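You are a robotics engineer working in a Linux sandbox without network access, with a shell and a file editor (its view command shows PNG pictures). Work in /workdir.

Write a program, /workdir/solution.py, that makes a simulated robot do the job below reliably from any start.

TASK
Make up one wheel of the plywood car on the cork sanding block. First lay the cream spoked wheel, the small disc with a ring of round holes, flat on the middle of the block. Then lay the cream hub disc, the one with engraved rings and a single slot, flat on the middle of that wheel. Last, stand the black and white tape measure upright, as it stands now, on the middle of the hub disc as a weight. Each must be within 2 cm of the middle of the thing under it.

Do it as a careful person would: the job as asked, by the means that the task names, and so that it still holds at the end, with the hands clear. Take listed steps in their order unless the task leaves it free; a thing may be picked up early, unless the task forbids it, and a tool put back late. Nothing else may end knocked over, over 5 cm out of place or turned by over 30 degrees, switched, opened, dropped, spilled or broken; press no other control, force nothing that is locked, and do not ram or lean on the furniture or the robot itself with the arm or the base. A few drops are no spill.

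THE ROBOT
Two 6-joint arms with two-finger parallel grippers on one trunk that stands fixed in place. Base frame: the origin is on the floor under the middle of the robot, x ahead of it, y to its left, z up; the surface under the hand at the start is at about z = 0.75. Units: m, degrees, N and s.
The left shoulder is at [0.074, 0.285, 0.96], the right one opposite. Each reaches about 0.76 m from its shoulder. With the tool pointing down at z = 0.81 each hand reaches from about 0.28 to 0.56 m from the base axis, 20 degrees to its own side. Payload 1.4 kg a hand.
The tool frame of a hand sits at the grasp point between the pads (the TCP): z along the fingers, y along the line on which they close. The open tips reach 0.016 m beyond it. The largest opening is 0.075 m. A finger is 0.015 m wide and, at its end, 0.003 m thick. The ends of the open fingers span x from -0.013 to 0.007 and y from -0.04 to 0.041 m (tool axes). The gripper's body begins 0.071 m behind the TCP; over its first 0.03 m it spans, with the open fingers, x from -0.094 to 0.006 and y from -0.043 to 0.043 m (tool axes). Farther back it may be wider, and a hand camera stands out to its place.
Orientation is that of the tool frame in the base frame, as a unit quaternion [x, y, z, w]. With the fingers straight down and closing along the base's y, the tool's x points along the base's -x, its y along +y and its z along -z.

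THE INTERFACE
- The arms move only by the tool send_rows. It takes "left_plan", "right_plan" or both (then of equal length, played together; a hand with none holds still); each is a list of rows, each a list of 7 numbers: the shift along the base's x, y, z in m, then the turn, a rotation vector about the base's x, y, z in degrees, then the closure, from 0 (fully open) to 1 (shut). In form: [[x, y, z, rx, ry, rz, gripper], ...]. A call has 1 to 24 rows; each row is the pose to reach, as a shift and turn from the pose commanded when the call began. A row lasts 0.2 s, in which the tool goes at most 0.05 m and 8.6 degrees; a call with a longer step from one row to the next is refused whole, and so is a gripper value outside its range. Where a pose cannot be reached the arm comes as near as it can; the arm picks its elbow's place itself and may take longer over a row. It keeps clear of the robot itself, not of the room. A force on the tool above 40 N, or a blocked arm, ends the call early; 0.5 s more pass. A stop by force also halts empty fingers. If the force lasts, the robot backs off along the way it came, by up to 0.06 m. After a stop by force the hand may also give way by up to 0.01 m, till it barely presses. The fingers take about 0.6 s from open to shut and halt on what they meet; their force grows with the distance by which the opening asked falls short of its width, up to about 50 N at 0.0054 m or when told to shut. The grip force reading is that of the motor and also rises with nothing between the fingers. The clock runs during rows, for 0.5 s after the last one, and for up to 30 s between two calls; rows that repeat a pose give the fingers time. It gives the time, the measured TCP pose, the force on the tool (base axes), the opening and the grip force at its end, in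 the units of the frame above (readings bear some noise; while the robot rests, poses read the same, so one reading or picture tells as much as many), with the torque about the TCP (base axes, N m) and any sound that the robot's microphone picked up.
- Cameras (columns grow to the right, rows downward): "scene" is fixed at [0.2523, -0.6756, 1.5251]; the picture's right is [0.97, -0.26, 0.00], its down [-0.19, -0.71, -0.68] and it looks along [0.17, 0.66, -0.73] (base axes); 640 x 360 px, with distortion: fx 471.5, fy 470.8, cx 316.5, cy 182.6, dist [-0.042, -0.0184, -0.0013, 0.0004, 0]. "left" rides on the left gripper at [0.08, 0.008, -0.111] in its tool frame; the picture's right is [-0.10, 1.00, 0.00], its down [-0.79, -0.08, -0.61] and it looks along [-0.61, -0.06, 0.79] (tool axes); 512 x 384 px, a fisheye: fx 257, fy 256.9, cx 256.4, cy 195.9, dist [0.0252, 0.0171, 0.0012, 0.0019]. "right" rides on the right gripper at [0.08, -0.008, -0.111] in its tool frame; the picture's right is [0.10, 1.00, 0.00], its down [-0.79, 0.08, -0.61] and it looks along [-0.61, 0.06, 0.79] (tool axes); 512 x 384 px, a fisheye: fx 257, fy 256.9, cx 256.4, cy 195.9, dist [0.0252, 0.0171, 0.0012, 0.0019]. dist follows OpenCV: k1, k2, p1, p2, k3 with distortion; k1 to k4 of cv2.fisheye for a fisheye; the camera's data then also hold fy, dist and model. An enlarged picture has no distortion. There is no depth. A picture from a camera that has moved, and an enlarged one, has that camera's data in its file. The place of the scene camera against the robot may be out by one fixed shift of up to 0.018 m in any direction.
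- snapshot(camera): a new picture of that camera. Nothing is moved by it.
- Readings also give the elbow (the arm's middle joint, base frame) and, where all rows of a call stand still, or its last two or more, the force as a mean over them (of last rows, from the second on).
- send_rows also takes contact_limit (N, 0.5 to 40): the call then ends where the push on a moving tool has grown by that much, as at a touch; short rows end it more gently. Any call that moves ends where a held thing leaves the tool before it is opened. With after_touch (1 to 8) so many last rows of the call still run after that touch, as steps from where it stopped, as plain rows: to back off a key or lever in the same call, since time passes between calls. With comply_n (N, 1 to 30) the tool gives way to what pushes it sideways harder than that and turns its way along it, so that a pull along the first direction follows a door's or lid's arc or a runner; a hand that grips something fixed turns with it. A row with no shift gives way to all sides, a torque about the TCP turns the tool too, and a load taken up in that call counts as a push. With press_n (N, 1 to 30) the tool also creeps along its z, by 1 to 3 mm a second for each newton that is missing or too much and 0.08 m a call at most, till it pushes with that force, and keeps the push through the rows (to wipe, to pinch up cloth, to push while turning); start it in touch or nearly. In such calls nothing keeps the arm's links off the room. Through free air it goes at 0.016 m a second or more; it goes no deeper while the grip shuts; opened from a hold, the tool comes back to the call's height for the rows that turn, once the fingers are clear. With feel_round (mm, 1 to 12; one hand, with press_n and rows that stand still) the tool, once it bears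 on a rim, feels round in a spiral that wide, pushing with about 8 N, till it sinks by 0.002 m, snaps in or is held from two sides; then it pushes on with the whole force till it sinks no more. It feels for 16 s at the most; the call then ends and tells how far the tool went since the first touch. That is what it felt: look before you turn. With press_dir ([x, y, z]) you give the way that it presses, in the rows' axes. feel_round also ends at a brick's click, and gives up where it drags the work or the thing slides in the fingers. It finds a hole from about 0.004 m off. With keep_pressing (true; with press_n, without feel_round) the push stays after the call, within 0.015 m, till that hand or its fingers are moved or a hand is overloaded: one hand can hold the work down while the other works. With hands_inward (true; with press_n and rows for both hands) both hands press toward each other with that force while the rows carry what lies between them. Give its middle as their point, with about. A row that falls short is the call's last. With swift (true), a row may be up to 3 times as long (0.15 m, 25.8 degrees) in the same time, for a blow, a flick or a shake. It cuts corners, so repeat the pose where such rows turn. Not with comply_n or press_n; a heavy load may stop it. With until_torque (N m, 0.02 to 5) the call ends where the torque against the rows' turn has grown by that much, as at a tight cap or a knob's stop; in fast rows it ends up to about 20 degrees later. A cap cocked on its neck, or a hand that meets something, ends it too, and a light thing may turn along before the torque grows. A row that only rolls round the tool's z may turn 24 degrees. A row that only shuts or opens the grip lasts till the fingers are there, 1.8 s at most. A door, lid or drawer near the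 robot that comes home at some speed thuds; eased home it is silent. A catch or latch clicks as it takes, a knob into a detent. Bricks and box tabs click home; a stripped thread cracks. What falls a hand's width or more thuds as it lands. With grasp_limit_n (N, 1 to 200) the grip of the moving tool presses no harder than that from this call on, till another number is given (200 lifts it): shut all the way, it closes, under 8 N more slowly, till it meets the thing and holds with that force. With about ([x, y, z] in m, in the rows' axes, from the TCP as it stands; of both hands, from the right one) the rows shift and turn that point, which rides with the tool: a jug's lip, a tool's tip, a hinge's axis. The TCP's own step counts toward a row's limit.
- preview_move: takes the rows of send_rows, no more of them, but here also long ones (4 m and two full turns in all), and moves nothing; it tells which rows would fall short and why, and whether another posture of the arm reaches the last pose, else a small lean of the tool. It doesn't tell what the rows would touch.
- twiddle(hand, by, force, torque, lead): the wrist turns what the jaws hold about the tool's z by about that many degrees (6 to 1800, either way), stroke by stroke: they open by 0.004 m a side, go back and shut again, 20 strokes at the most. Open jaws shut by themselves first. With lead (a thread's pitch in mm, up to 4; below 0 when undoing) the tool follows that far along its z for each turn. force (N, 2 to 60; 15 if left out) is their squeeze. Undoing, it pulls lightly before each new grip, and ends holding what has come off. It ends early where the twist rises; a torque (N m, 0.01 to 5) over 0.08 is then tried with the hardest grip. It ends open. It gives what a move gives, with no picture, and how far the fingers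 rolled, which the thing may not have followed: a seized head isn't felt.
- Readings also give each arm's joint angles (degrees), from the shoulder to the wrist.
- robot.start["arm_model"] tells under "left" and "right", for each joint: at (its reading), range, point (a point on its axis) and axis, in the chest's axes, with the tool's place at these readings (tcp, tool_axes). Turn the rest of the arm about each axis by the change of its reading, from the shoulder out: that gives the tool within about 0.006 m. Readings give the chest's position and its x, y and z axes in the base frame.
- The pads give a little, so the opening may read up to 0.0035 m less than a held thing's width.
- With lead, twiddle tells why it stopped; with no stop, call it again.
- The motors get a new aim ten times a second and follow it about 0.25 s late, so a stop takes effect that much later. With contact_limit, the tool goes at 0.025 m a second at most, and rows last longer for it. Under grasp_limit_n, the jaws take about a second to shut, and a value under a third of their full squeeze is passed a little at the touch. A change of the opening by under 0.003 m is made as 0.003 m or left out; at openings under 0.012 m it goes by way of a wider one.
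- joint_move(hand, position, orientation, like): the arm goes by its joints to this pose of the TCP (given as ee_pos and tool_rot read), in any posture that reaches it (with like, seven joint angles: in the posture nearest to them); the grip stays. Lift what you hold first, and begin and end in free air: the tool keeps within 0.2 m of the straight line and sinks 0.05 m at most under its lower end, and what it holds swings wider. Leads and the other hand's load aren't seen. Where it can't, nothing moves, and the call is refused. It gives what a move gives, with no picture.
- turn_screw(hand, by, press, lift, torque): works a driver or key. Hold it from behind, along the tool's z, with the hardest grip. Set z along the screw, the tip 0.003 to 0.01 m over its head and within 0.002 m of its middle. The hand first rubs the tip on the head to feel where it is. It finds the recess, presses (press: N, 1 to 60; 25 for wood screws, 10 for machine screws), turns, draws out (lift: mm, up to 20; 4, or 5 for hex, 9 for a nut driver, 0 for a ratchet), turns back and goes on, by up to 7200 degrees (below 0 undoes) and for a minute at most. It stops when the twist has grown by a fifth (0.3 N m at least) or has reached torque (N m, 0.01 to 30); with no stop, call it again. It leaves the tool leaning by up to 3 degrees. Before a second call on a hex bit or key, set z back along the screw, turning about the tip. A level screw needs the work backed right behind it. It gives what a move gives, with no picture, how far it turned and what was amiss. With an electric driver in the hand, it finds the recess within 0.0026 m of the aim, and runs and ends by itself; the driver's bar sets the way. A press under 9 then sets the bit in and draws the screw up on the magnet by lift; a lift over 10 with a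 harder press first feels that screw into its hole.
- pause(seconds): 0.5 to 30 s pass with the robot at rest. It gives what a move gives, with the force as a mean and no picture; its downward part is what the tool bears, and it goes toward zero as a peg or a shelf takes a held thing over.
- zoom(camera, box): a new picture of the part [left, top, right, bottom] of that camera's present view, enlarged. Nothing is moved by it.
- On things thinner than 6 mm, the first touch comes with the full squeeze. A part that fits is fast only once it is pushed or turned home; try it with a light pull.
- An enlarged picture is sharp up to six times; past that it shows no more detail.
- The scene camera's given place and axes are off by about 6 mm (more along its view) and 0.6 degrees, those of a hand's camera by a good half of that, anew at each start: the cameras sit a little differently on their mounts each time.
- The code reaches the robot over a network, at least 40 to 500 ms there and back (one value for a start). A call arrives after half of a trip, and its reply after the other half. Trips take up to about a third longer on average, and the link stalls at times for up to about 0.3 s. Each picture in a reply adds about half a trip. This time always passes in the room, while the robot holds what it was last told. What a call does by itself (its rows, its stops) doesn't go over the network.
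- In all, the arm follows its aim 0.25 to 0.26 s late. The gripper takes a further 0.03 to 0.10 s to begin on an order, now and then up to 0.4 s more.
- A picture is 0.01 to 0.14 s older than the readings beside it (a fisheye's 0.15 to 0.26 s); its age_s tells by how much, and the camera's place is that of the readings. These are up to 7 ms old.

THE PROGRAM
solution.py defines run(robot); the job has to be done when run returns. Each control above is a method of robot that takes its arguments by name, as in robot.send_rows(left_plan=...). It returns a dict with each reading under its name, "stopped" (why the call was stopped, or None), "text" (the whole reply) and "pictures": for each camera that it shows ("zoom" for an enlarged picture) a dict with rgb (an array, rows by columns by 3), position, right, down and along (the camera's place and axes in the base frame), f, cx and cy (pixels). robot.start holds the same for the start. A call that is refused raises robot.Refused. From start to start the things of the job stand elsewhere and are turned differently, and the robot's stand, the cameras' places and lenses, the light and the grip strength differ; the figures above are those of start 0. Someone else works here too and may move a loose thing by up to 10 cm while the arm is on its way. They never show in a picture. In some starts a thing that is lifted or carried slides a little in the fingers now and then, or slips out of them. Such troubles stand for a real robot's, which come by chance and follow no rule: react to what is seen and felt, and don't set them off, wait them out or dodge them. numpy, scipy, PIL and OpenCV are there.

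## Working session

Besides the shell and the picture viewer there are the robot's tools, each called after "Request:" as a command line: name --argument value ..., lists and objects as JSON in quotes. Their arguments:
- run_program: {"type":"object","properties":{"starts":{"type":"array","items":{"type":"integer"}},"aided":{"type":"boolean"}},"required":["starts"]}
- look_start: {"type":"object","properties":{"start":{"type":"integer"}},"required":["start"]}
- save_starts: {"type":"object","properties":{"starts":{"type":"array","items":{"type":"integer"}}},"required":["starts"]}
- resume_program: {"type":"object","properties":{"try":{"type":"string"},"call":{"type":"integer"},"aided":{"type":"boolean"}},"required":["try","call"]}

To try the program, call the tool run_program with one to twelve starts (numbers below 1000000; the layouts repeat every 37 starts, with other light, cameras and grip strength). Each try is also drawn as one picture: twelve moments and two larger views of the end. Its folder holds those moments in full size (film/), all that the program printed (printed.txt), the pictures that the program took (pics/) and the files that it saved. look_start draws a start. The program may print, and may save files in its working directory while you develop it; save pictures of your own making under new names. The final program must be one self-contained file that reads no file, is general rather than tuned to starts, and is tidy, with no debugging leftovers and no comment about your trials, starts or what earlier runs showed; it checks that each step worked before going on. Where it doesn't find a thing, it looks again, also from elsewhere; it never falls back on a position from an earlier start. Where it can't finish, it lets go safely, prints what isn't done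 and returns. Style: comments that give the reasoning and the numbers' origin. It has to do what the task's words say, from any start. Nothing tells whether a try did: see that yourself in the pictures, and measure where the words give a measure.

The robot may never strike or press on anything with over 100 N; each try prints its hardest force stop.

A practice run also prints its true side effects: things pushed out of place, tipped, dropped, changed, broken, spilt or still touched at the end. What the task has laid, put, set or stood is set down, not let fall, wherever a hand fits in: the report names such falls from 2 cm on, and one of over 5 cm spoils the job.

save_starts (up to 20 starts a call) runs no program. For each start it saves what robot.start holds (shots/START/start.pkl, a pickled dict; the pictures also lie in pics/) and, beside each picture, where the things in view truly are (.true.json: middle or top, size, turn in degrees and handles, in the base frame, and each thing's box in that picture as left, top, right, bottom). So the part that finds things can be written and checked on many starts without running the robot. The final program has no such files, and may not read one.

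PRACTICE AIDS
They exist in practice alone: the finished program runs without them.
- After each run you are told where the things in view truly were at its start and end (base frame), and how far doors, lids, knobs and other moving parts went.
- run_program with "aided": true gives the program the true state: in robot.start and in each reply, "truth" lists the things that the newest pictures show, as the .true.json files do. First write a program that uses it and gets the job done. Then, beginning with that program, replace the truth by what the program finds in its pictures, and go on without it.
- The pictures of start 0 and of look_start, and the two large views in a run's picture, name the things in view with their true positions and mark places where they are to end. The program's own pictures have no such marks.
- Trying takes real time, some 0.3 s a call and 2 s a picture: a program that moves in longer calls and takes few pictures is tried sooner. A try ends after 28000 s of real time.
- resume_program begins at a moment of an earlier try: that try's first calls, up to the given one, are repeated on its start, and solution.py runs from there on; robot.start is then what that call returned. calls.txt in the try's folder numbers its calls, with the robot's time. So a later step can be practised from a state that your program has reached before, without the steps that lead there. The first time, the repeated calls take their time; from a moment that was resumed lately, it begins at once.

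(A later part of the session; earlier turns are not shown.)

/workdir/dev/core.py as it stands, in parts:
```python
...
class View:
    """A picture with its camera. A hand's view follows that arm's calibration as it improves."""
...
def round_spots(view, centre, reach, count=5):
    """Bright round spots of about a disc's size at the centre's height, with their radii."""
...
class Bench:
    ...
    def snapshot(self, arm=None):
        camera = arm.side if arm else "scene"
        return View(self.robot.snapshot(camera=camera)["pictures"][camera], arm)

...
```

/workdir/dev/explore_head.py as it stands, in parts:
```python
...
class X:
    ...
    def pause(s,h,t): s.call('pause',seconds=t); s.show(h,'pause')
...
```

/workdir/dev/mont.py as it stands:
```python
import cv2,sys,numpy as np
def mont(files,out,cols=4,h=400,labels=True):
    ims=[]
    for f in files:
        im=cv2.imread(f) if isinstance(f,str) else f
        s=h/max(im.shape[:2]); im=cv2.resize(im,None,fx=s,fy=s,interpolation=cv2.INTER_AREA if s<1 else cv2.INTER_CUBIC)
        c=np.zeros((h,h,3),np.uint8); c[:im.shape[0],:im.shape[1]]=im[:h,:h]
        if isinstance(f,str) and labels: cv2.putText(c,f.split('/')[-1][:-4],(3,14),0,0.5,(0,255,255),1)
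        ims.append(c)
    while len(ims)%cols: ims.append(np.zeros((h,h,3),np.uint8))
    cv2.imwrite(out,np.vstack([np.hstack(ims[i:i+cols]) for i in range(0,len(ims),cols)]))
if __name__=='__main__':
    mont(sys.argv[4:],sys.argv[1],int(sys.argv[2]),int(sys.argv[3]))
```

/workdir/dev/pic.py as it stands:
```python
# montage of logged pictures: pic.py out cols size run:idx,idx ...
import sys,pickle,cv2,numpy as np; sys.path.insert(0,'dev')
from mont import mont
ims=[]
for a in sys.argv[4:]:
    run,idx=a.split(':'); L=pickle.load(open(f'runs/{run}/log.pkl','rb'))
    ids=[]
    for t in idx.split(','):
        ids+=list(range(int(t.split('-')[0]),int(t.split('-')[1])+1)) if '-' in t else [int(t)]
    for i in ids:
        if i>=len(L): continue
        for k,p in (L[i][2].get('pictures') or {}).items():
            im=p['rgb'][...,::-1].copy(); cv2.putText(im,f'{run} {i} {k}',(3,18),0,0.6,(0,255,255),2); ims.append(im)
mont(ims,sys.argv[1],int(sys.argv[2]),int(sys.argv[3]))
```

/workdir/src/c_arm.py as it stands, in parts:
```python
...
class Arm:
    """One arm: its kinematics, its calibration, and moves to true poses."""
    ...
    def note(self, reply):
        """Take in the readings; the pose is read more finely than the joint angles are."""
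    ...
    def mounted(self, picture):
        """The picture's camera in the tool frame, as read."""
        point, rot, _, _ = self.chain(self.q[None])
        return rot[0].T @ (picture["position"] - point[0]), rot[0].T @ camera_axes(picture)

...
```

View /workdir/tmp/a.png

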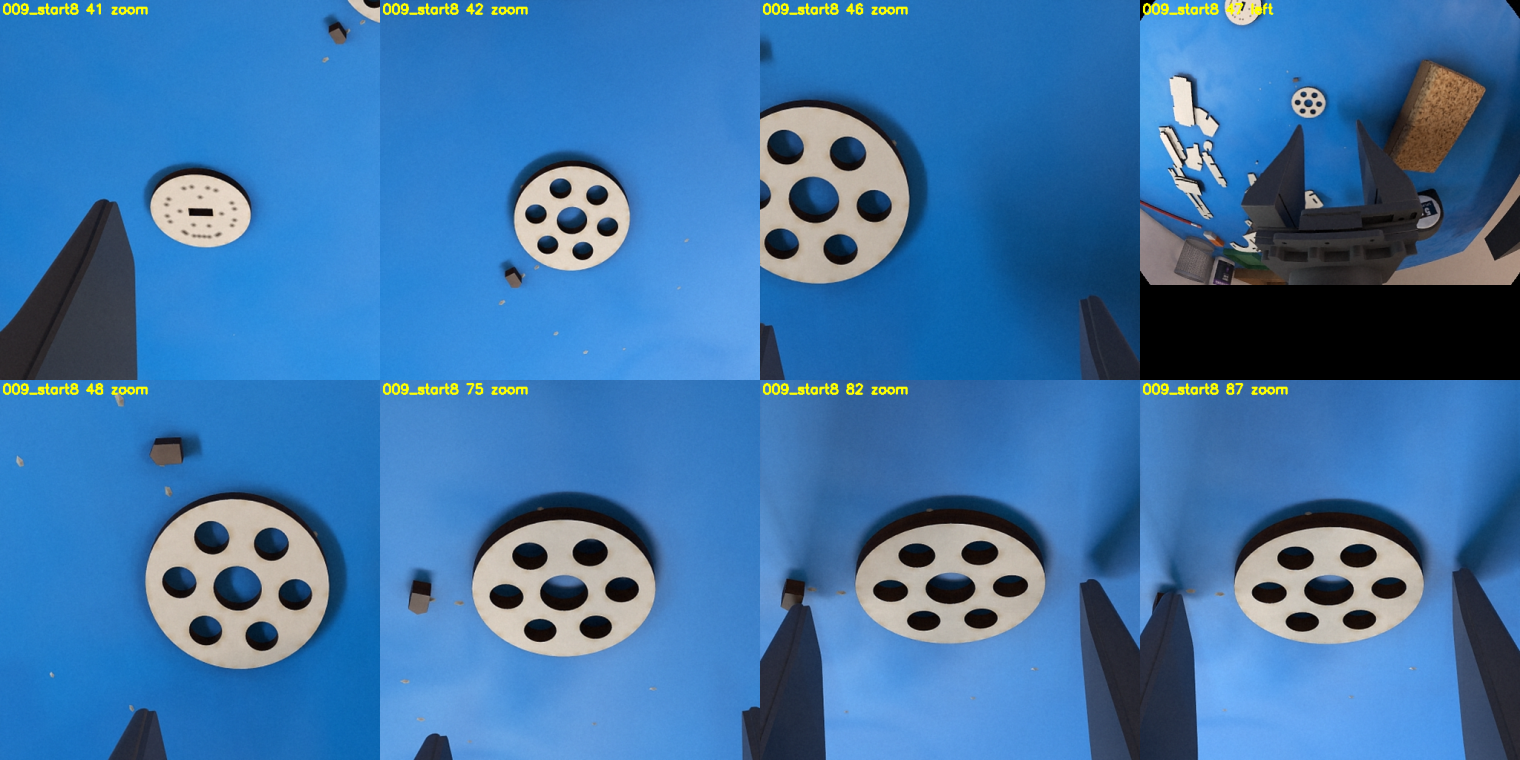

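```bash
cd /workdir && cat > dev/calls.py <<'EOF'
import sys, pickle, numpy as np
np.set_printoptions(precision=1, suppress=True, linewidth=200)
log = pickle.load(open(f"runs/{sys.argv[1]}/log.pkl", "rb"))
side = sys.argv[2]
for i in range(int(sys.argv[3]), int(sys.argv[4]) + 1):
    n, k, r = log[i]
    rows = k.get(side + "_plan")
    print(i, n, len(rows) if rows else "", r.get("time_s"), np.array(r.get(side + "_ee_pos", [0])) * 1000, r.get(side + "_joint angles"), r.get(side + "_ft_force"), r.get(side + "_gripper_width"), r.get("stopped") or "", [p.get("age_s") for p in r.get("pictures", {}).values()])
EOF
python dev/calls.py 009_start8 left 38 50; python - <<'EOF'
import pickle
log = pickle.load(open("/workdir/runs/009_start8/log.pkl", "rb"))
print(log[45][2]["text"][:900]); print(log[46][2].keys()); print(log[46][2]["text"][:600])
print(log[0][2]["arm_model"]["left"]["range"])
EOF
```

```text
38 snapshot  None [0] None None None  [0.235]
39 send_rows 5 53.1 [446.9  26.6 894.8] [35.4, 56.0, 0.0, 40.7, 76.5, 89.5, -3.1] [2.1, -2.6, 2.3] 0.0749  []
40 snapshot  None [0] None None None  [0.247]
41 zoom  None [0] None None None  [0.252]
42 zoom  None [0] None None None  [0.225]
43 send_rows 20 58.7 [471.6   8.  885.8] [30.5, 60.7, 0.0, 34.6, 85.0, 90.3, 96.1] [6.3, -3.5, -0.3] 0.0441  []
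44 send_rows 4 60.1 [487.8  -1.8 888.7] [29.3, 63.8, 0.0, 28.9, 84.4, 86.5, 95.5] [3.0, -3.1, 0.6] 0.0441  []
45 send_rows 6 61.9 [478.7   3.2 812.1] [30.4, 63.9, 0.0, 45.4, 73.1, 89.2, 107.0] [-11.3, 6.7, -0.4] 0.0441  []
46 zoom  None [0] None None None  [0.239]
47 snapshot  None [0] None None None  [0.235]
48 zoom  None [0] None None None  [0.237]
49 send_rows 3 63.8 [479.6   2.3 812.2] [30.4, 64.1, 0.0, 44.8, 73.3, 89.2, 107.0] [-10.1, 7.3, 0.2] 0.0441  []
50 send_rows 5 65.3 [489.5  -3.4 857.3] [30.2, 68.1, 0.0, 27.0, 85.7, 88.7, 107.0] [8.9, -5.0, 0.3] 0.0441  []
time_s: 61.9
left_ee_pos: [0.4787, 0.0032, 0.8121]
left_tool_rot: [-0.619, 0.785, 0.016, -0.014]
left_ft_force: [-11.3, 6.7, -0.4]
left_ft_torque: [-0.06, -0.06, -0.01]
left_gripper_width: 0.0441
left_grip_force: 0.0
left_joint angles: [30.4, 63.9, 0.0, 45.4, 73.1, 89.2, 107.0]
left_elbow: [0.2822, 0.17, 1.0759]
right_ee_pos: [0.2744, -0.4173, 0.949]
right_tool_rot: [0.199, 0.98, 0.015, -0.006]
right_ft_force: [-2.1, 2.2, -1.0]
right_ft_torque: [-0.03, 0.01, -0.04]
right_gripper_width: 0.0749
right_grip_force: 0.0
right_joint angles: [-28.6, 5.1, 0.0, 106.6, 69.6, 88.5, -5.8]
right_elbow: [0.098, -0.3209, 1.2229]
left joints allow a turn about the tool's z of: [20.0, -10.0]
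chest position: [0.0001, 0.0002, 0.96]
chest axes: [[1.0, 0.0, 0.0], [0.0, 1.0, 0.0], [0.0, 0.0, 1.0]]
dict_keys(['stopped', 'text', '5.55 times; it has an f, cx and cy of its own', 'truth', 'pictures'])
5.55 times; it has an f, cx and cy of its own
[[-148.0, 173.0], [-88.0, 118.0], [0.0, 0.0], [2.0, 175.0], [-88.0, 88.0], [2.0, 178.0], [-118.0, 118.0]]
```

```bash
cd /workdir && cat > tmp/t12.py <<'EOF'
import sys, pickle, numpy as np
sys.path.insert(0, "dev"); import core as C
from scipy.spatial.transform import Rotation
np.set_printoptions(precision=1, suppress=True, linewidth=200)
log = pickle.load(open(f"runs/{sys.argv[1]}/log.pkl", "rb")); side = sys.argv[2]
class R: start = log[0][2]
arm = C.Arm(R, side)
for i in range(int(sys.argv[3]), int(sys.argv[4])):
    n, k, r = log[i]
    if n == "send_rows": arm.note(r); continue
    if k.get("camera") != side: continue
    p = r["pictures"].get("zoom") or r["pictures"][side]
    pl, ro = arm.mounted(p)
    print(i, n, np.degrees(arm.q), "mount", pl * 1000, "campos", np.array(p["position"]) * 1000, p["age_s"])
EOF
python tmp/t12.py 009_start8 left 36 66; python dev/calls.py 009_start8 left 57 65
```

```text
38 snapshot [39.7 41.1 69.4 73.4 89.5 -3.2] mount [  80.4    7.7 -110.6] campos [ 309.   111.8 1008.3] 0.235
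40 snapshot [35.4 55.9 40.9 76.4 89.6 -2.9] mount [  80.3    8.  -110.4] campos [379.1  90.6 994.9] 0.247
41 zoom [35.4 55.9 40.9 76.4 89.6 -2.9] mount [  80.4    8.  -110.3] campos [379.1  90.6 994.8] 0.252
42 zoom [35.4 55.9 40.9 76.4 89.6 -2.9] mount [  80.4    8.  -110.3] campos [379.1  90.6 994.8] 0.225
46 zoom [ 30.4  63.9  45.4  73.   89.2 106.9] mount [  80.9    8.2 -108.5] campos [456.4 -74.4 921. ] 0.239
47 snapshot [ 30.4  63.9  45.4  73.   89.2 106.9] mount [  80.8    8.3 -108.4] campos [456.3 -74.3 920.9] 0.235
48 zoom [ 30.4  63.9  45.4  73.   89.2 106.9] mount [  81.     8.1 -108.7] campos [456.5 -74.5 921.2] 0.237
53 snapshot [38.8 44.1 64.4 75.  89.3 -3.2] mount [  80.3    7.7 -110.7] campos [ 321.   108.2 1006.9] 0.246
55 snapshot [35.5 49.4 54.1 65.1 89.5 -3.2] mount [  80.6    7.4 -110.4] campos [375.   92.6 980.9] 0.235
56 zoom [35.5 49.4 54.1 65.1 89.5 -3.2] mount [  80.6    7.4 -110.3] campos [375.   92.6 980.8] 0.251
57 zoom [35.5 49.4 54.1 65.1 89.5 -3.2] mount [  80.6    7.4 -110.3] campos [375.   92.6 980.8] 0.257
61 zoom [ 30.5  63.7  47.1  72.2  89.2 107.1] mount [  80.5    8.4 -111.1] campos [454.1 -73.3 917.1] 0.251
62 snapshot [ 30.5  63.7  47.1  72.2  89.2 107.1] mount [  80.5    7.9 -111.8] campos [454.6 -73.4 917.8] 0.227
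63 zoom [ 30.5  63.7  47.1  72.2  89.2 107.1] mount [  80.5    7.9 -111.6] campos [454.6 -73.4 917.6] 0.249
57 zoom  None [0] None None None  [0.257]
58 send_rows 20 79.9 [470.7   9.3 887.5] [30.6, 60.0, 0.0, 35.4, 84.9, 90.9, 96.3] [-8.6, 5.7, -2.7] 0.0441  []
59 send_rows 4 81.4 [489.2  -1.5 891.9] [29.1, 64.5, 0.0, 26.7, 85.6, 86.3, 95.2] [8.2, -5.9, -0.3] 0.0441  []
60 send_rows 6 83.2 [475.    4.7 805.9] [30.4, 63.7, 0.0, 47.1, 72.2, 89.2, 107.0] [-10.6, 7.1, -1.6] 0.0441  []
61 zoom  None [0] None None None  [0.251]
62 snapshot  None [0] None None None  [0.227]
63 zoom  None [0] None None None  [0.249]
64 send_rows 3 85.0 [477.5   3.4 808.8] [30.4, 63.7, 0.0, 46.5, 72.2, 89.2, 107.0] [-9.1, 5.9, -1.1] 0.0441  []
65 send_rows 6 86.8 [487.9  -2.9 884.7] [29.3, 65.9, 0.0, 25.6, 86.2, 86.0, 95.8] [6.6, -4.5, 1.8] 0.0441  []
```

```bash
cd /workdir && cat > tmp/t13.py <<'EOF'
import sys, pickle, numpy as np
sys.path.insert(0, "dev"); import core as C
np.set_printoptions(precision=1, suppress=True, linewidth=200)
log = pickle.load(open(f"runs/{sys.argv[1]}/log.pkl", "rb"))
c = np.array([0.474, -0.002, 0.753])
for i in map(int, sys.argv[2].split(",")):
    n, k, r = log[i]
    p = r["pictures"].get("zoom") or r["pictures"][k["camera"]]
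    v = C.View(p)
    for pt, rad in C.round_spots(v, c, 0.04, 2):
        print(i, n, "spot", pt * 1000, round(rad * 1000, 1), "cam", np.array(p["position"]) * 1000, np.array(p["along"]) * 100)
EOF
python tmp/t13.py 009_start8 40,42,46,47,48,55,57,61,62,63,75
```

```text
40 snapshot spot [468.  12. 753.] 15.1 cam [379.1  90.6 994.9] [ 50.9 -48.1 -71.4]
42 zoom spot [471.  10. 753.] 15.1 cam [379.1  90.6 994.8] [ 50.9 -48.1 -71.4]
46 zoom spot [492.  -6. 753.] 15.8 cam [456.4 -74.4 921. ] [ 16.1  58.8 -79.3]
47 snapshot spot [494.  -6. 753.] 16.5 cam [456.3 -74.3 920.9] [ 16.   58.8 -79.3]
48 zoom spot [487.  -3. 753.] 15.8 cam [456.5 -74.5 921.2] [ 16.2  58.7 -79.3]
55 snapshot spot [472.   9. 753.] 15.1 cam [375.   92.6 980.9] [ 55.3 -51.5 -65.5]
57 zoom spot [471.  10. 753.] 15.1 cam [375.   92.6 980.8] [ 55.3 -51.5 -65.5]
61 zoom spot [491.  -3. 753.] 16.5 cam [454.1 -73.3 917.1] [ 15.8  59.1 -79.1]
62 snapshot spot [493.  -5. 753.] 16.5 cam [454.6 -73.4 917.8] [ 16.   59.  -79.1]
63 zoom spot [483.  -2. 753.] 15.8 cam [454.6 -73.4 917.6] [ 16.   59.  -79.2]
75 zoom spot [474.   6. 753.] 14.4 cam [365.7  -2.  882.1] [ 80.8   7.3 -58.4]
```

```bash
cd /workdir && python - <<'EOF'
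import pickle
log = pickle.load(open("runs/009_start8/log.pkl", "rb"))
rows = log[45][1]["left_plan"]
import numpy as np
np.set_printoptions(precision=4, suppress=True)
print(np.array(log[44][1]["left_plan"])); print(np.array(rows))
src = open("dev/core.py").read().split("# ==== DEV ONLY")[0]
open("solution.py", "w").write(src + f'''
import time
def run(robot):
    r = robot.send_rows(left_plan={rows})
    print(r["time_s"], r["left_ee_pos"], r["left_joint angles"])
    ps = []
    for i in range(8):
        ps.append(robot.snapshot(camera="left")["pictures"]["left"])
        if i >= 3:
            r = robot.pause(seconds=0.5); print(r["time_s"], r["left_ee_pos"], r["left_joint angles"])
    for p in ps:
        s = round_spots(View(p), np.array([0.474, -0.002, 0.753]), 0.04, 1)
        print(s[0][0].round(3), round(s[0][1], 4), p["position"], p["age_s"])
''')
EOF
head -48 runs/009_start8/calls.txt | tail -8 | cut -c1-120
```

```text
[[ 0.0129 -0.0092 -0.0381  0.3528  1.2259  5.3151  0.4133]
 [ 0.0141 -0.0089 -0.0198 -2.177   0.5851  2.6828  0.4133]
 [ 0.0149 -0.0081 -0.0013 -4.6565 -0.2339 -0.0074  0.4133]
 [ 0.0149 -0.0081 -0.0013 -4.6565 -0.2339 -0.0074  0.4133]]
[[-0.0038  0.0009 -0.0243  1.5288  3.1483  3.161   0.4133]
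 [-0.0077  0.0015 -0.0441  3.7094  4.6023  4.6512  0.4133]
 [-0.0092  0.0023 -0.0616  5.2812  5.418   6.4592  0.4133]
 [-0.0091  0.0021 -0.0691  5.4204  4.2173  8.5655  0.4133]
 [-0.0112  0.0033 -0.087   6.2265  4.0457 10.6539  0.4133]
 [-0.0112  0.0033 -0.087   6.2265  4.0457 10.6539  0.4133]]
41 53.5 s zoom
42 53.6 s zoom
43 58.7 s send_rows
44 60.1 s send_rows
45 61.9 s send_rows
46 62.0 s zoom
47 62.1 s snapshot
48 62.4 s zoom
```

Request:
resume_program --try "009_start8" --call 44 --aided true

```text
start 8: the program ran to its end; ended at 68 s after 14 calls; force stops 0; side effects: none; picture: runs/010_start8/film.png
truly, at the start (base frame, m): spoked wheel middle [0.474, -0.002, 0.751], turned 38.0 degrees; sanding block middle [0.362, 0.044, 0.765], turned -117.0 degrees; hub disc middle [0.496, -0.1, 0.751], turned 47.0 degrees; tape measure middle [0.372, 0.196, 0.783], turned 0.0 degrees; side panel middle [0.585, 0.14, 0.807], turned 18.0 degrees; axle bar middle [0.58, -0.2, 0.751], turned -90.0 degrees; windscreen frame middle [0.585, 0.169, 0.789], turned 108.0 degrees; floor plate middle [0.597, -0.049, 0.754], turned -123.0 degrees; seat side middle [0.592, -0.026, 0.751], turned -68.0 degrees; dashboard middle [0.566, 0.091, 0.751], turned -109.0 degrees; side panel middle [0.58, 0.156, 0.757], turned 18.0 degrees; wing mirror middle [0.566, 0.239, 0.751], turned 40.0 degrees; steering column middle [0.598, 0.156, 0.771], turned 18.0 degrees; bulkhead middle [0.608, 0.148, 0.78], turned 108.0 degrees; console rib middle [0.59, 0.09, 0.751], turned -99.0 degrees; wing mirror middle [0.605, 0.01, 0.751], turned -116.0 degrees
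truly, at the end (base frame, m): spoked wheel middle [0.474, -0.002, 0.751], turned 38.0 degrees; sanding block middle [0.362, 0.044, 0.765], turned -117.0 degrees; hub disc middle [0.496, -0.1, 0.751], turned 47.0 degrees; tape measure middle [0.372, 0.196, 0.783], turned 0.0 degrees; seat side middle [0.592, -0.026, 0.751], turned -68.0 degrees; dashboard middle [0.566, 0.091, 0.751], turned -109.0 degrees; wing mirror middle [0.605, 0.01, 0.751], turned -116.0 degrees; floor plate middle [0.597, -0.049, 0.754], turned -123.0 degrees; console rib middle [0.59, 0.09, 0.751], turned -99.0 degrees; axle bar middle [0.624, 0.048, 0.751], turned -102.0 degrees; side panel middle [0.585, 0.14, 0.807], turned 18.0 degrees; seat side middle [0.64, 0.018, 0.751], turned -135.0 degrees; cross brace middle [0.649, -0.009, 0.753], turned -105.0 degrees; cross strip middle [0.659, -0.005, 0.758], turned -108.0 degrees; side panel middle [0.58, 0.156, 0.757], turned 18.0 degrees; seat bar middle [0.66, -0.011, 0.751], turned 71.0 degrees
61.9 [0.4759, 0.0041, 0.806] [30.5, 64.2, 0.0, 46.0, 72.7, 89.4, 107.1]
63.4 [0.4773, 0.0034, 0.8073] [30.5, 64.3, 0.0, 45.5, 72.9, 89.4, 107.1]
64.6 [0.4773, 0.0034, 0.8074] [30.5, 64.3, 0.0, 45.5, 72.9, 89.4, 107.1]
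65.8 [0.4773, 0.0033, 0.8074] [30.5, 64.4, 0.0, 45.5, 72.9, 89.4, 107.1]
66.9 [0.4774, 0.0032, 0.8074] [30.5, 64.4, 0.0, 45.5, 72.9, 89.4, 107.1]
68.1 [0.4774, 0.0031, 0.8075] [30.5, 64.4, 0.0, 45.5, 72.9, 89.4, 107.1]
[ 0.487 -0.005  0.753] 0.0158 [ 0.4555 -0.0744  0.9168] 0.253
[ 0.486 -0.003  0.753] 0.0158 [ 0.4556 -0.0746  0.9173] 0.239
[ 0.48  -0.002  0.753] 0.0158 [ 0.4549 -0.0741  0.9155] 0.235
[ 0.477 -0.001  0.753] 0.0151 [ 0.4553 -0.0743  0.9162] 0.234
[0.472 0.    0.753] 0.0151 [ 0.4559 -0.0748  0.9179] 0.253
[0.472 0.    0.753] 0.0151 [ 0.456  -0.0749  0.9179] 0.251
[0.472 0.    0.753] 0.0151 [ 0.456  -0.075   0.9179] 0.236
[0.472 0.    0.753] 0.0151 [ 0.456 -0.075  0.918] 0.244
```

```bash
cd /workdir && cat > tmp/t14.py <<'EOF'
import sys, pickle, numpy as np, glob
np.set_printoptions(precision=1, suppress=True, linewidth=200)
for run in sys.argv[1:]:
    log = pickle.load(open(f"runs/{run}/log.pkl", "rb"))
    last = None; prev = {}
    print(run)
    for i, (n, k, r) in enumerate(log):
        if "time_s" in r: last = r
        for side in ("left", "right"):
            w = last[side + "_gripper_width"]
            if w < 0.035:
                for t in r.get("truth") or []:
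                    if t["name"] in ("tape measure",) and n in ("snapshot", "zoom") and w > 0.0305:
                        d = np.array(t["middle"]) - last[side + "_ee_pos"]
                        print("  ", i, n, last["time_s"], side, t["name"], d * 1000, "z", t["middle"][2], {a: b for a, b in t.items() if a not in ("name", "middle", "box", "size")}, w)
EOF
python tmp/t14.py 009_start3 009_start10 009_start5 009_start11 009_start7| cut -c1-200; python dev/calls.py 009_start10 right 107 118 | cut -c1-150
```

```text
009_start3
107 snapshot  None [0] None None None  [0.172]
108 send_rows 3 140.0 [382.9 125.2 794.5] [56.7, 62.5, 0.0, 52.2, 52.0, 114.6, 55.2] [-1.6, -3.6, -0.2] 0.032  []
109 send_rows 6 141.9 [380.8 121.6 840.7] [56.6, 60.1, 0.0, 46.2, 61.1, 114.4, 55.0] [1.8, 1.9, -3.5] 0.0316  []
110 snapshot  None [0] None None None  [0.198]
111 send_rows 6 144.1 [395.8  15.6 840.5] [47.2, 38.6, 0.0, 85.3, 39.7, 111.4, 45.3] [3.1, 4.6, -2.9] 0.0316  []
112 snapshot  None [0] None None None  [0.193]
113 zoom  None [0] None None None  [0.183]
114 send_rows 2 145.9 [394.3  14.5 840.7] [47.2, 38.2, 0.0, 85.8, 39.7, 111.3, 45.3] [2.5, 3.8, -3.7] 0.0316  []
115 snapshot  None [0] None None None  [0.191]
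116 send_rows 3 147.3 [394.9 -10.  841.2] [44.8, 34.4, 0.0, 92.2, 36.2, 110.4, 43.1] [5.2, 7.9, -3.7] 0.0316  []
117 snapshot  None [0] None None None  [0.175]
118 zoom  None [0] None None None  [0.192]Traceback (most recent call last):
  File "/workdir/tmp/t14.py", line 14, in <module>
    d = np.array(t["middle"]) - last[side + "_ee_pos"]
                 ~^^^^^^^^^^
KeyError: 'middle'
```

```bash
cd /workdir && python - <<'EOF'
import pickle
log = pickle.load(open("runs/009_start10/log.pkl", "rb"))
print([t for t in log[110][2]["truth"] if t["name"] == "tape measure"])
EOF
sed -i 's/np.array(t\["middle"\])/np.array(t.get("middle") or t.get("top") or t.get("center") or t.get("position"))/; s/, "z", t\["middle"\]\[2\], {a.*"size")}//' tmp/t14.py; python tmp/t14.py 009_start3 009_start10 009_start5 009_start11 009_start7| cut -c1-200
```

```text
[{'name': 'tape measure', 'centre': [0.37, 0.128, 0.799], 'size': [0.072, 0.032, 0.067], 'yaw': 1.0, 'tilt': 4, 'foot_top_z': [0.765, 0.834]}]
009_start3Traceback (most recent call last):
  File "/workdir/tmp/t14.py", line 14, in <module>
    d = np.array(t.get("middle") or t.get("top") or t.get("center") or t.get("position")) - last[side + "_ee_pos"]
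        ~~~~~~~~~~~~~~~~~~~~~~~~~~~~~~~~~~~~~~~~~~~~~~~~~~~~~~~~~~~~~~~~~~~~~~~~~~~~~~~~~~^~~~~~~~~~~~~~~~~~~~~~~~
TypeError: unsupported operand type(s) for -: 'NoneType' and 'float'
```

```bash
cd /workdir && sed -i 's/np.array(t.get("middle") or t.get("top") or t.get("center") or t.get("position"))/np.array(t["centre"])/; s/d \* 1000, w/d * 1000, t["yaw"], t.get("tilt"), t.get("foot_top_z"), w/' tmp/t14.py; python tmp/t14.py 009_start3 009_start10 009_start5 009_start11 009_start7| cut -c1-200; python dev/pic.py tmp/a.png 4 380 009_start10:107,110,115,119 009_start3:120,123,124,127
```

```text
009_start3
   123 snapshot 132.4 left tape measure [  1.6   1.2 -24.8] -3.0 1 [0.788, 0.856] 0.0318
   125 snapshot 135.2 left tape measure [  3.5   1.4 -32.8] -9.0 1 [0.787, 0.856] 0.0318
   126 zoom 135.2 left tape measure [  3.5   1.4 -32.8] -9.0 1 [0.787, 0.856] 0.0318
   127 snapshot 135.2 left tape measure [  3.5   1.4 -32.8] -9.0 1 [0.787, 0.856] 0.0318
009_start10
   110 snapshot 141.9 right tape measure [-10.8   6.4 -41.7] 1.0 4 [0.765, 0.834] 0.0316
   112 snapshot 144.1 right tape measure [ -8.8   6.4 -38.5] 1.0 4 [0.767, 0.837] 0.0316
   113 zoom 144.1 right tape measure [ -9.8   6.4 -38.5] 1.0 4 [0.767, 0.837] 0.0316
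   115 snapshot 145.9 right tape measure [ -9.3   5.5 -37.7] 1.0 4 [0.768, 0.838] 0.0316
   117 snapshot 147.3 right tape measure [ -9.9   6.  -37.2] 1.0 4 [0.768, 0.839] 0.0316
   118 zoom 147.3 right tape measure [ -9.9   6.  -37.2] 1.0 4 [0.768, 0.839] 0.0316
   119 snapshot 147.3 right tape measure [ -9.9   6.  -37.2] 1.0 4 [0.768, 0.839] 0.0316
   149 snapshot 182.8 right tape measure [  0.1   5.1 -18.5] 3.0 0 [0.796, 0.864] 0.032
   151 snapshot 184.2 right tape measure [  0.5   4.  -19.7] 2.0 1 [0.799, 0.867] 0.032
   152 zoom 184.2 right tape measure [  0.5   4.  -19.7] 2.0 1 [0.799, 0.867] 0.032
   153 snapshot 184.2 right tape measure [  0.5   4.  -19.7] 2.0 1 [0.799, 0.867] 0.032
009_start5
   107 snapshot 126.9 left tape measure [  3.1   0.1 -24.6] 1.0 1 [0.798, 0.867] 0.0318
   109 snapshot 129.8 left tape measure [  3.2   1.1 -28.5] 1.0 1 [0.794, 0.863] 0.0318
   110 zoom 129.8 left tape measure [  3.2   1.1 -28.5] 1.0 1 [0.794, 0.863] 0.0318
   111 snapshot 129.8 left tape measure [  3.2   1.1 -27.5] 1.0 1 [0.794, 0.863] 0.0318
009_start11
   105 snapshot 124.9 left tape measure [  0.8   3.1 -27.1] 1.0 1 [0.796, 0.865] 0.0317
   107 snapshot 128.4 left tape measure [  7.   14.5 -27.6] 1.0 1 [0.796, 0.864] 0.0317
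   108 zoom 128.4 left tape measure [  7.   14.5 -27.6] 1.0 1 [0.796, 0.864] 0.0317
   109 snapshot 128.4 left tape measure [  7.   14.5 -27.6] 1.0 1 [0.796, 0.864] 0.0317
009_start7
   108 snapshot 138.3 left tape measure [ -0.4  -0.2 -18.3] 3.0 2 [0.794, 0.863] 0.0318
   110 snapshot 141.2 left tape measure [ -0.7  -1.  -20.2] -12.0 1 [0.794, 0.863] 0.0318
   111 zoom 141.2 left tape measure [ -0.7  -1.  -20.2] -12.0 1 [0.794, 0.863] 0.0318
   112 snapshot 141.2 left tape measure [ -0.7  -1.  -20.2] -12.0 1 [0.794, 0.863] 0.0318
```

View /workdir/tmp/a.png

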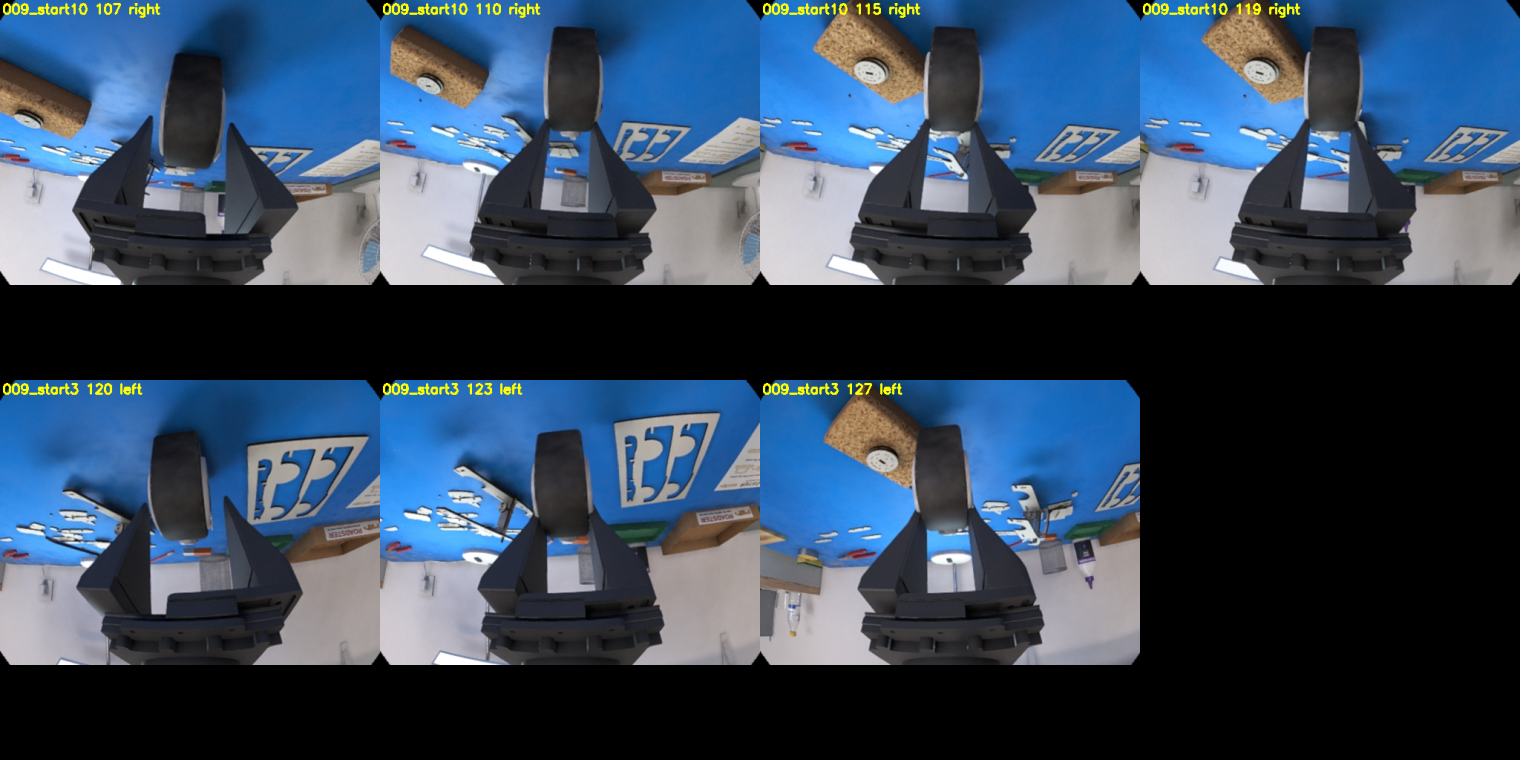

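```bash
cd /workdir && cat > dev/events.py <<'EOF'
"""List moves of things in the logged truth (aided runs), other than carried ones."""
import sys, pickle, glob, numpy as np
np.set_printoptions(precision=0, suppress=True, linewidth=200)
for d in sorted(glob.glob(f"runs/{sys.argv[1]}*/"), key=lambda s: int(s.split("start")[1][:-1])):
    log = pickle.load(open(d + "log.pkl", "rb"))
    prev, out, shut = {}, [], -1
    for i, (n, k, r) in enumerate(log):
        if "time_s" in r and min(r["left_gripper_width"], r["right_gripper_width"]) < 0.036: shut = i
        if r.get("stopped"): out.append(f"{i} STOP {r['stopped'][:80]}")
        names = [t["name"] for t in r.get("truth") or []]
        for t in r.get("truth") or []:
            if "centre" not in t or names.count(t["name"]) > 1: continue
            c, name = np.array(t["centre"]), t["name"]
            task = name in ("spoked wheel", "hub disc", "tape measure")
            if name in prev:
                j, c0, y0 = prev[name]
                dy = abs((t.get("yaw", 0) - y0 + 180) % 360 - 180)
                dist = np.linalg.norm(c - c0)
                carried = task and shut >= j - 1 and (c[2] - c0[2] > 0.004 or c0[2] > 0.756 + (0.032 if name[0] == "t" else 0))
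                if (dist > 0.0022 or dy > 6) and not carried and (task or name == "sanding block" or dist < 0.02 and dist > 0):
                    out.append(f"{j}-{i} {name} {(c - c0) * 1000} {dy:.0f}d")
            prev[name] = (i, c, t.get("yaw", 0))
    print(d[5:-1], "; ".join(out)[:420])
EOF
python dev/events.py 009
```

```text
009_start1 78-79 hub disc [ 1. -2.  0.] 0d
009_start2 47-48 spoked wheel [2. 1. 1.] 0d; 82-83 hub disc [-3.  0.  0.] 0d
009_start3 90-91 hub disc [2. 0. 1.] 5d
009_start5 54-55 sanding block [-2.  1.  0.] 0d; 104-105 tape measure [0. 2. 1.] 1d
009_start6 
009_start7 77-78 hub disc [ 2. -1.  0.] 0d; 105-106 tape measure [0. 2. 1.] 3d
009_start8 80-81 wood chip [ 2. -2.  0.] 0d; 85-86 wood chip [ 3. -1.  0.] 1d; 87-88 spoked wheel [ 2. -3.  1.] 5d; 87-88 wood chip [1. 3. 1.] 154d
009_start10 77-78 hub disc [ 2. -4.  1.] 0d; 110-111 sanding block [ -1. -26.   0.] 8d; 115-116 sanding block [  0. -15.   0.] 10d; 119-120 sanding block [ -5. -53.   0.] 26d
009_start11 
009_start12 77-78 hub disc [4. 0. 1.] 0d
009_start13 50-51 sanding block [-1.  2.  0.] 0d
009_start17 79-80 hub disc [3. 0. 0.] 11d
```

```bash
cd /workdir && grep -h "^\[\(4[89]\|5[0-9]\)\]" runs/009_start5/out.txt | grep -v solid | cut -c1-140; python dev/calls.py 009_start5 right 50 58 | cut -c1-140; grep -h "^\[\(4[3-9]\|5[0-4]\)\]" runs/009_start13/out.txt | grep -v solid| cut -c1-140; python dev/calls.py 009_start13 right 46 53 | cut -c1-140
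```

```text
[50]   held [ 0.3 -1.5 14.4] was [-0.2 -1.5 14.9] 0.5 0.0293
[54]   release miss [0.3 1.  1.8] F [0.2, -0.6, 2.3]
50 zoom  None [0] None None None  [0.201]
51 send_rows 5 64.3 [377.6 -70.2 808.4] [39.6, 43.0, 0.0, 85.3, 52.0, 90.4, -32.7] [4.2, 2.7, -1.4] 0.0293  []
52 send_rows 2 65.3 [377.4 -71.6 804.6] [39.6, 43.0, 0.0, 86.2, 50.9, 90.8, -32.4] [-0.5, -0.6, 0.3] 0.0293  []
53 send_rows 2 66.3 [379.  -70.3 804.4] [39.5, 43.0, 0.0, 86.3, 50.2, 90.8, -32.1] [1.2, 0.8, -0.9] 0.0293  []
54 send_rows 4 67.7 [378.7 -69.9 798.3] [39.6, 43.7, 0.0, 86.5, 49.4, 90.9, -32.2] [0.2, -0.6, 2.3] 0.0293  []
55 send_rows 3 69.1 [379.5 -70.1 798.5] [39.6, 43.7, 0.0, 86.5, 49.4, 91.0, -32.2] [-0.5, -0.6, 2.9] 0.0393  []
56 send_rows 4 70.5 [378.1 -71.3 820. ] [39.6, 41.7, 0.0, 84.7, 53.6, 91.1, -32.2] [0.5, -0.3, -1.3] 0.0393  []
57 send_rows 10 73.1 [367.  -80.2 889.1] [36.3, 35.9, 0.0, 78.1, 66.3, 91.1, -1.4] [2.3, 2.4, -0.2] 0.075  []
58 snapshot  None [0] None None None  [0.224]
[43]   held [ 1.  -0.9 14.6] was [ 1.3  0.  14.3] 0.2 0.0293
[46]   held [ 1.3 -0.8 14.7] was [ 1.  -0.9 14.6] 0.3 0.0293
[50]   release miss [-1.4 -0.8  0.2] F [-1.3, -1.4, 0.7]
46 zoom  None [0] None None None  [0.216]
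47 send_rows 5 63.6 [354.7 -38.9 811.2] [38.5, 42.4, 0.0, 85.5, 50.2, 85.6, 10.7] [-2.6, -2.7, 0.4] 0.0293  []
48 send_rows 2 64.7 [356.  -37.8 804.6] [38.5, 43.1, 0.0, 85.8, 48.8, 85.7, 10.8] [-0.5, -0.9, 0.9] 0.0293  []
49 send_rows 2 65.8 [355.4 -39.  804.1] [38.5, 43.0, 0.0, 86.1, 48.8, 85.9, 11.0] [1.5, -0.3, -0.4] 0.0293  []
50 send_rows 4 67.3 [354.3 -39.7 796.3] [38.5, 44.1, 0.0, 86.2, 48.2, 85.9, 11.0] [-1.3, -1.4, 0.7] 0.0293  []
51 send_rows 3 68.8 [355.  -39.8 796.4] [38.5, 44.1, 0.0, 86.2, 48.1, 85.9, 11.0] [2.2, 2.0, 1.3] 0.0391  []
52 send_rows 4 70.3 [355.3 -39.5 819.3] [38.5, 42.1, 0.0, 84.2, 52.3, 85.9, 11.0] [1.0, 0.7, -2.2] 0.0391  []
53 send_rows 6 72.3 [342.  -51.3 888.9] [39.5, 33.2, 0.0, 82.2, 62.7, 86.0, 1.3] [0.8, 0.3, -0.7] 0.075  []
```

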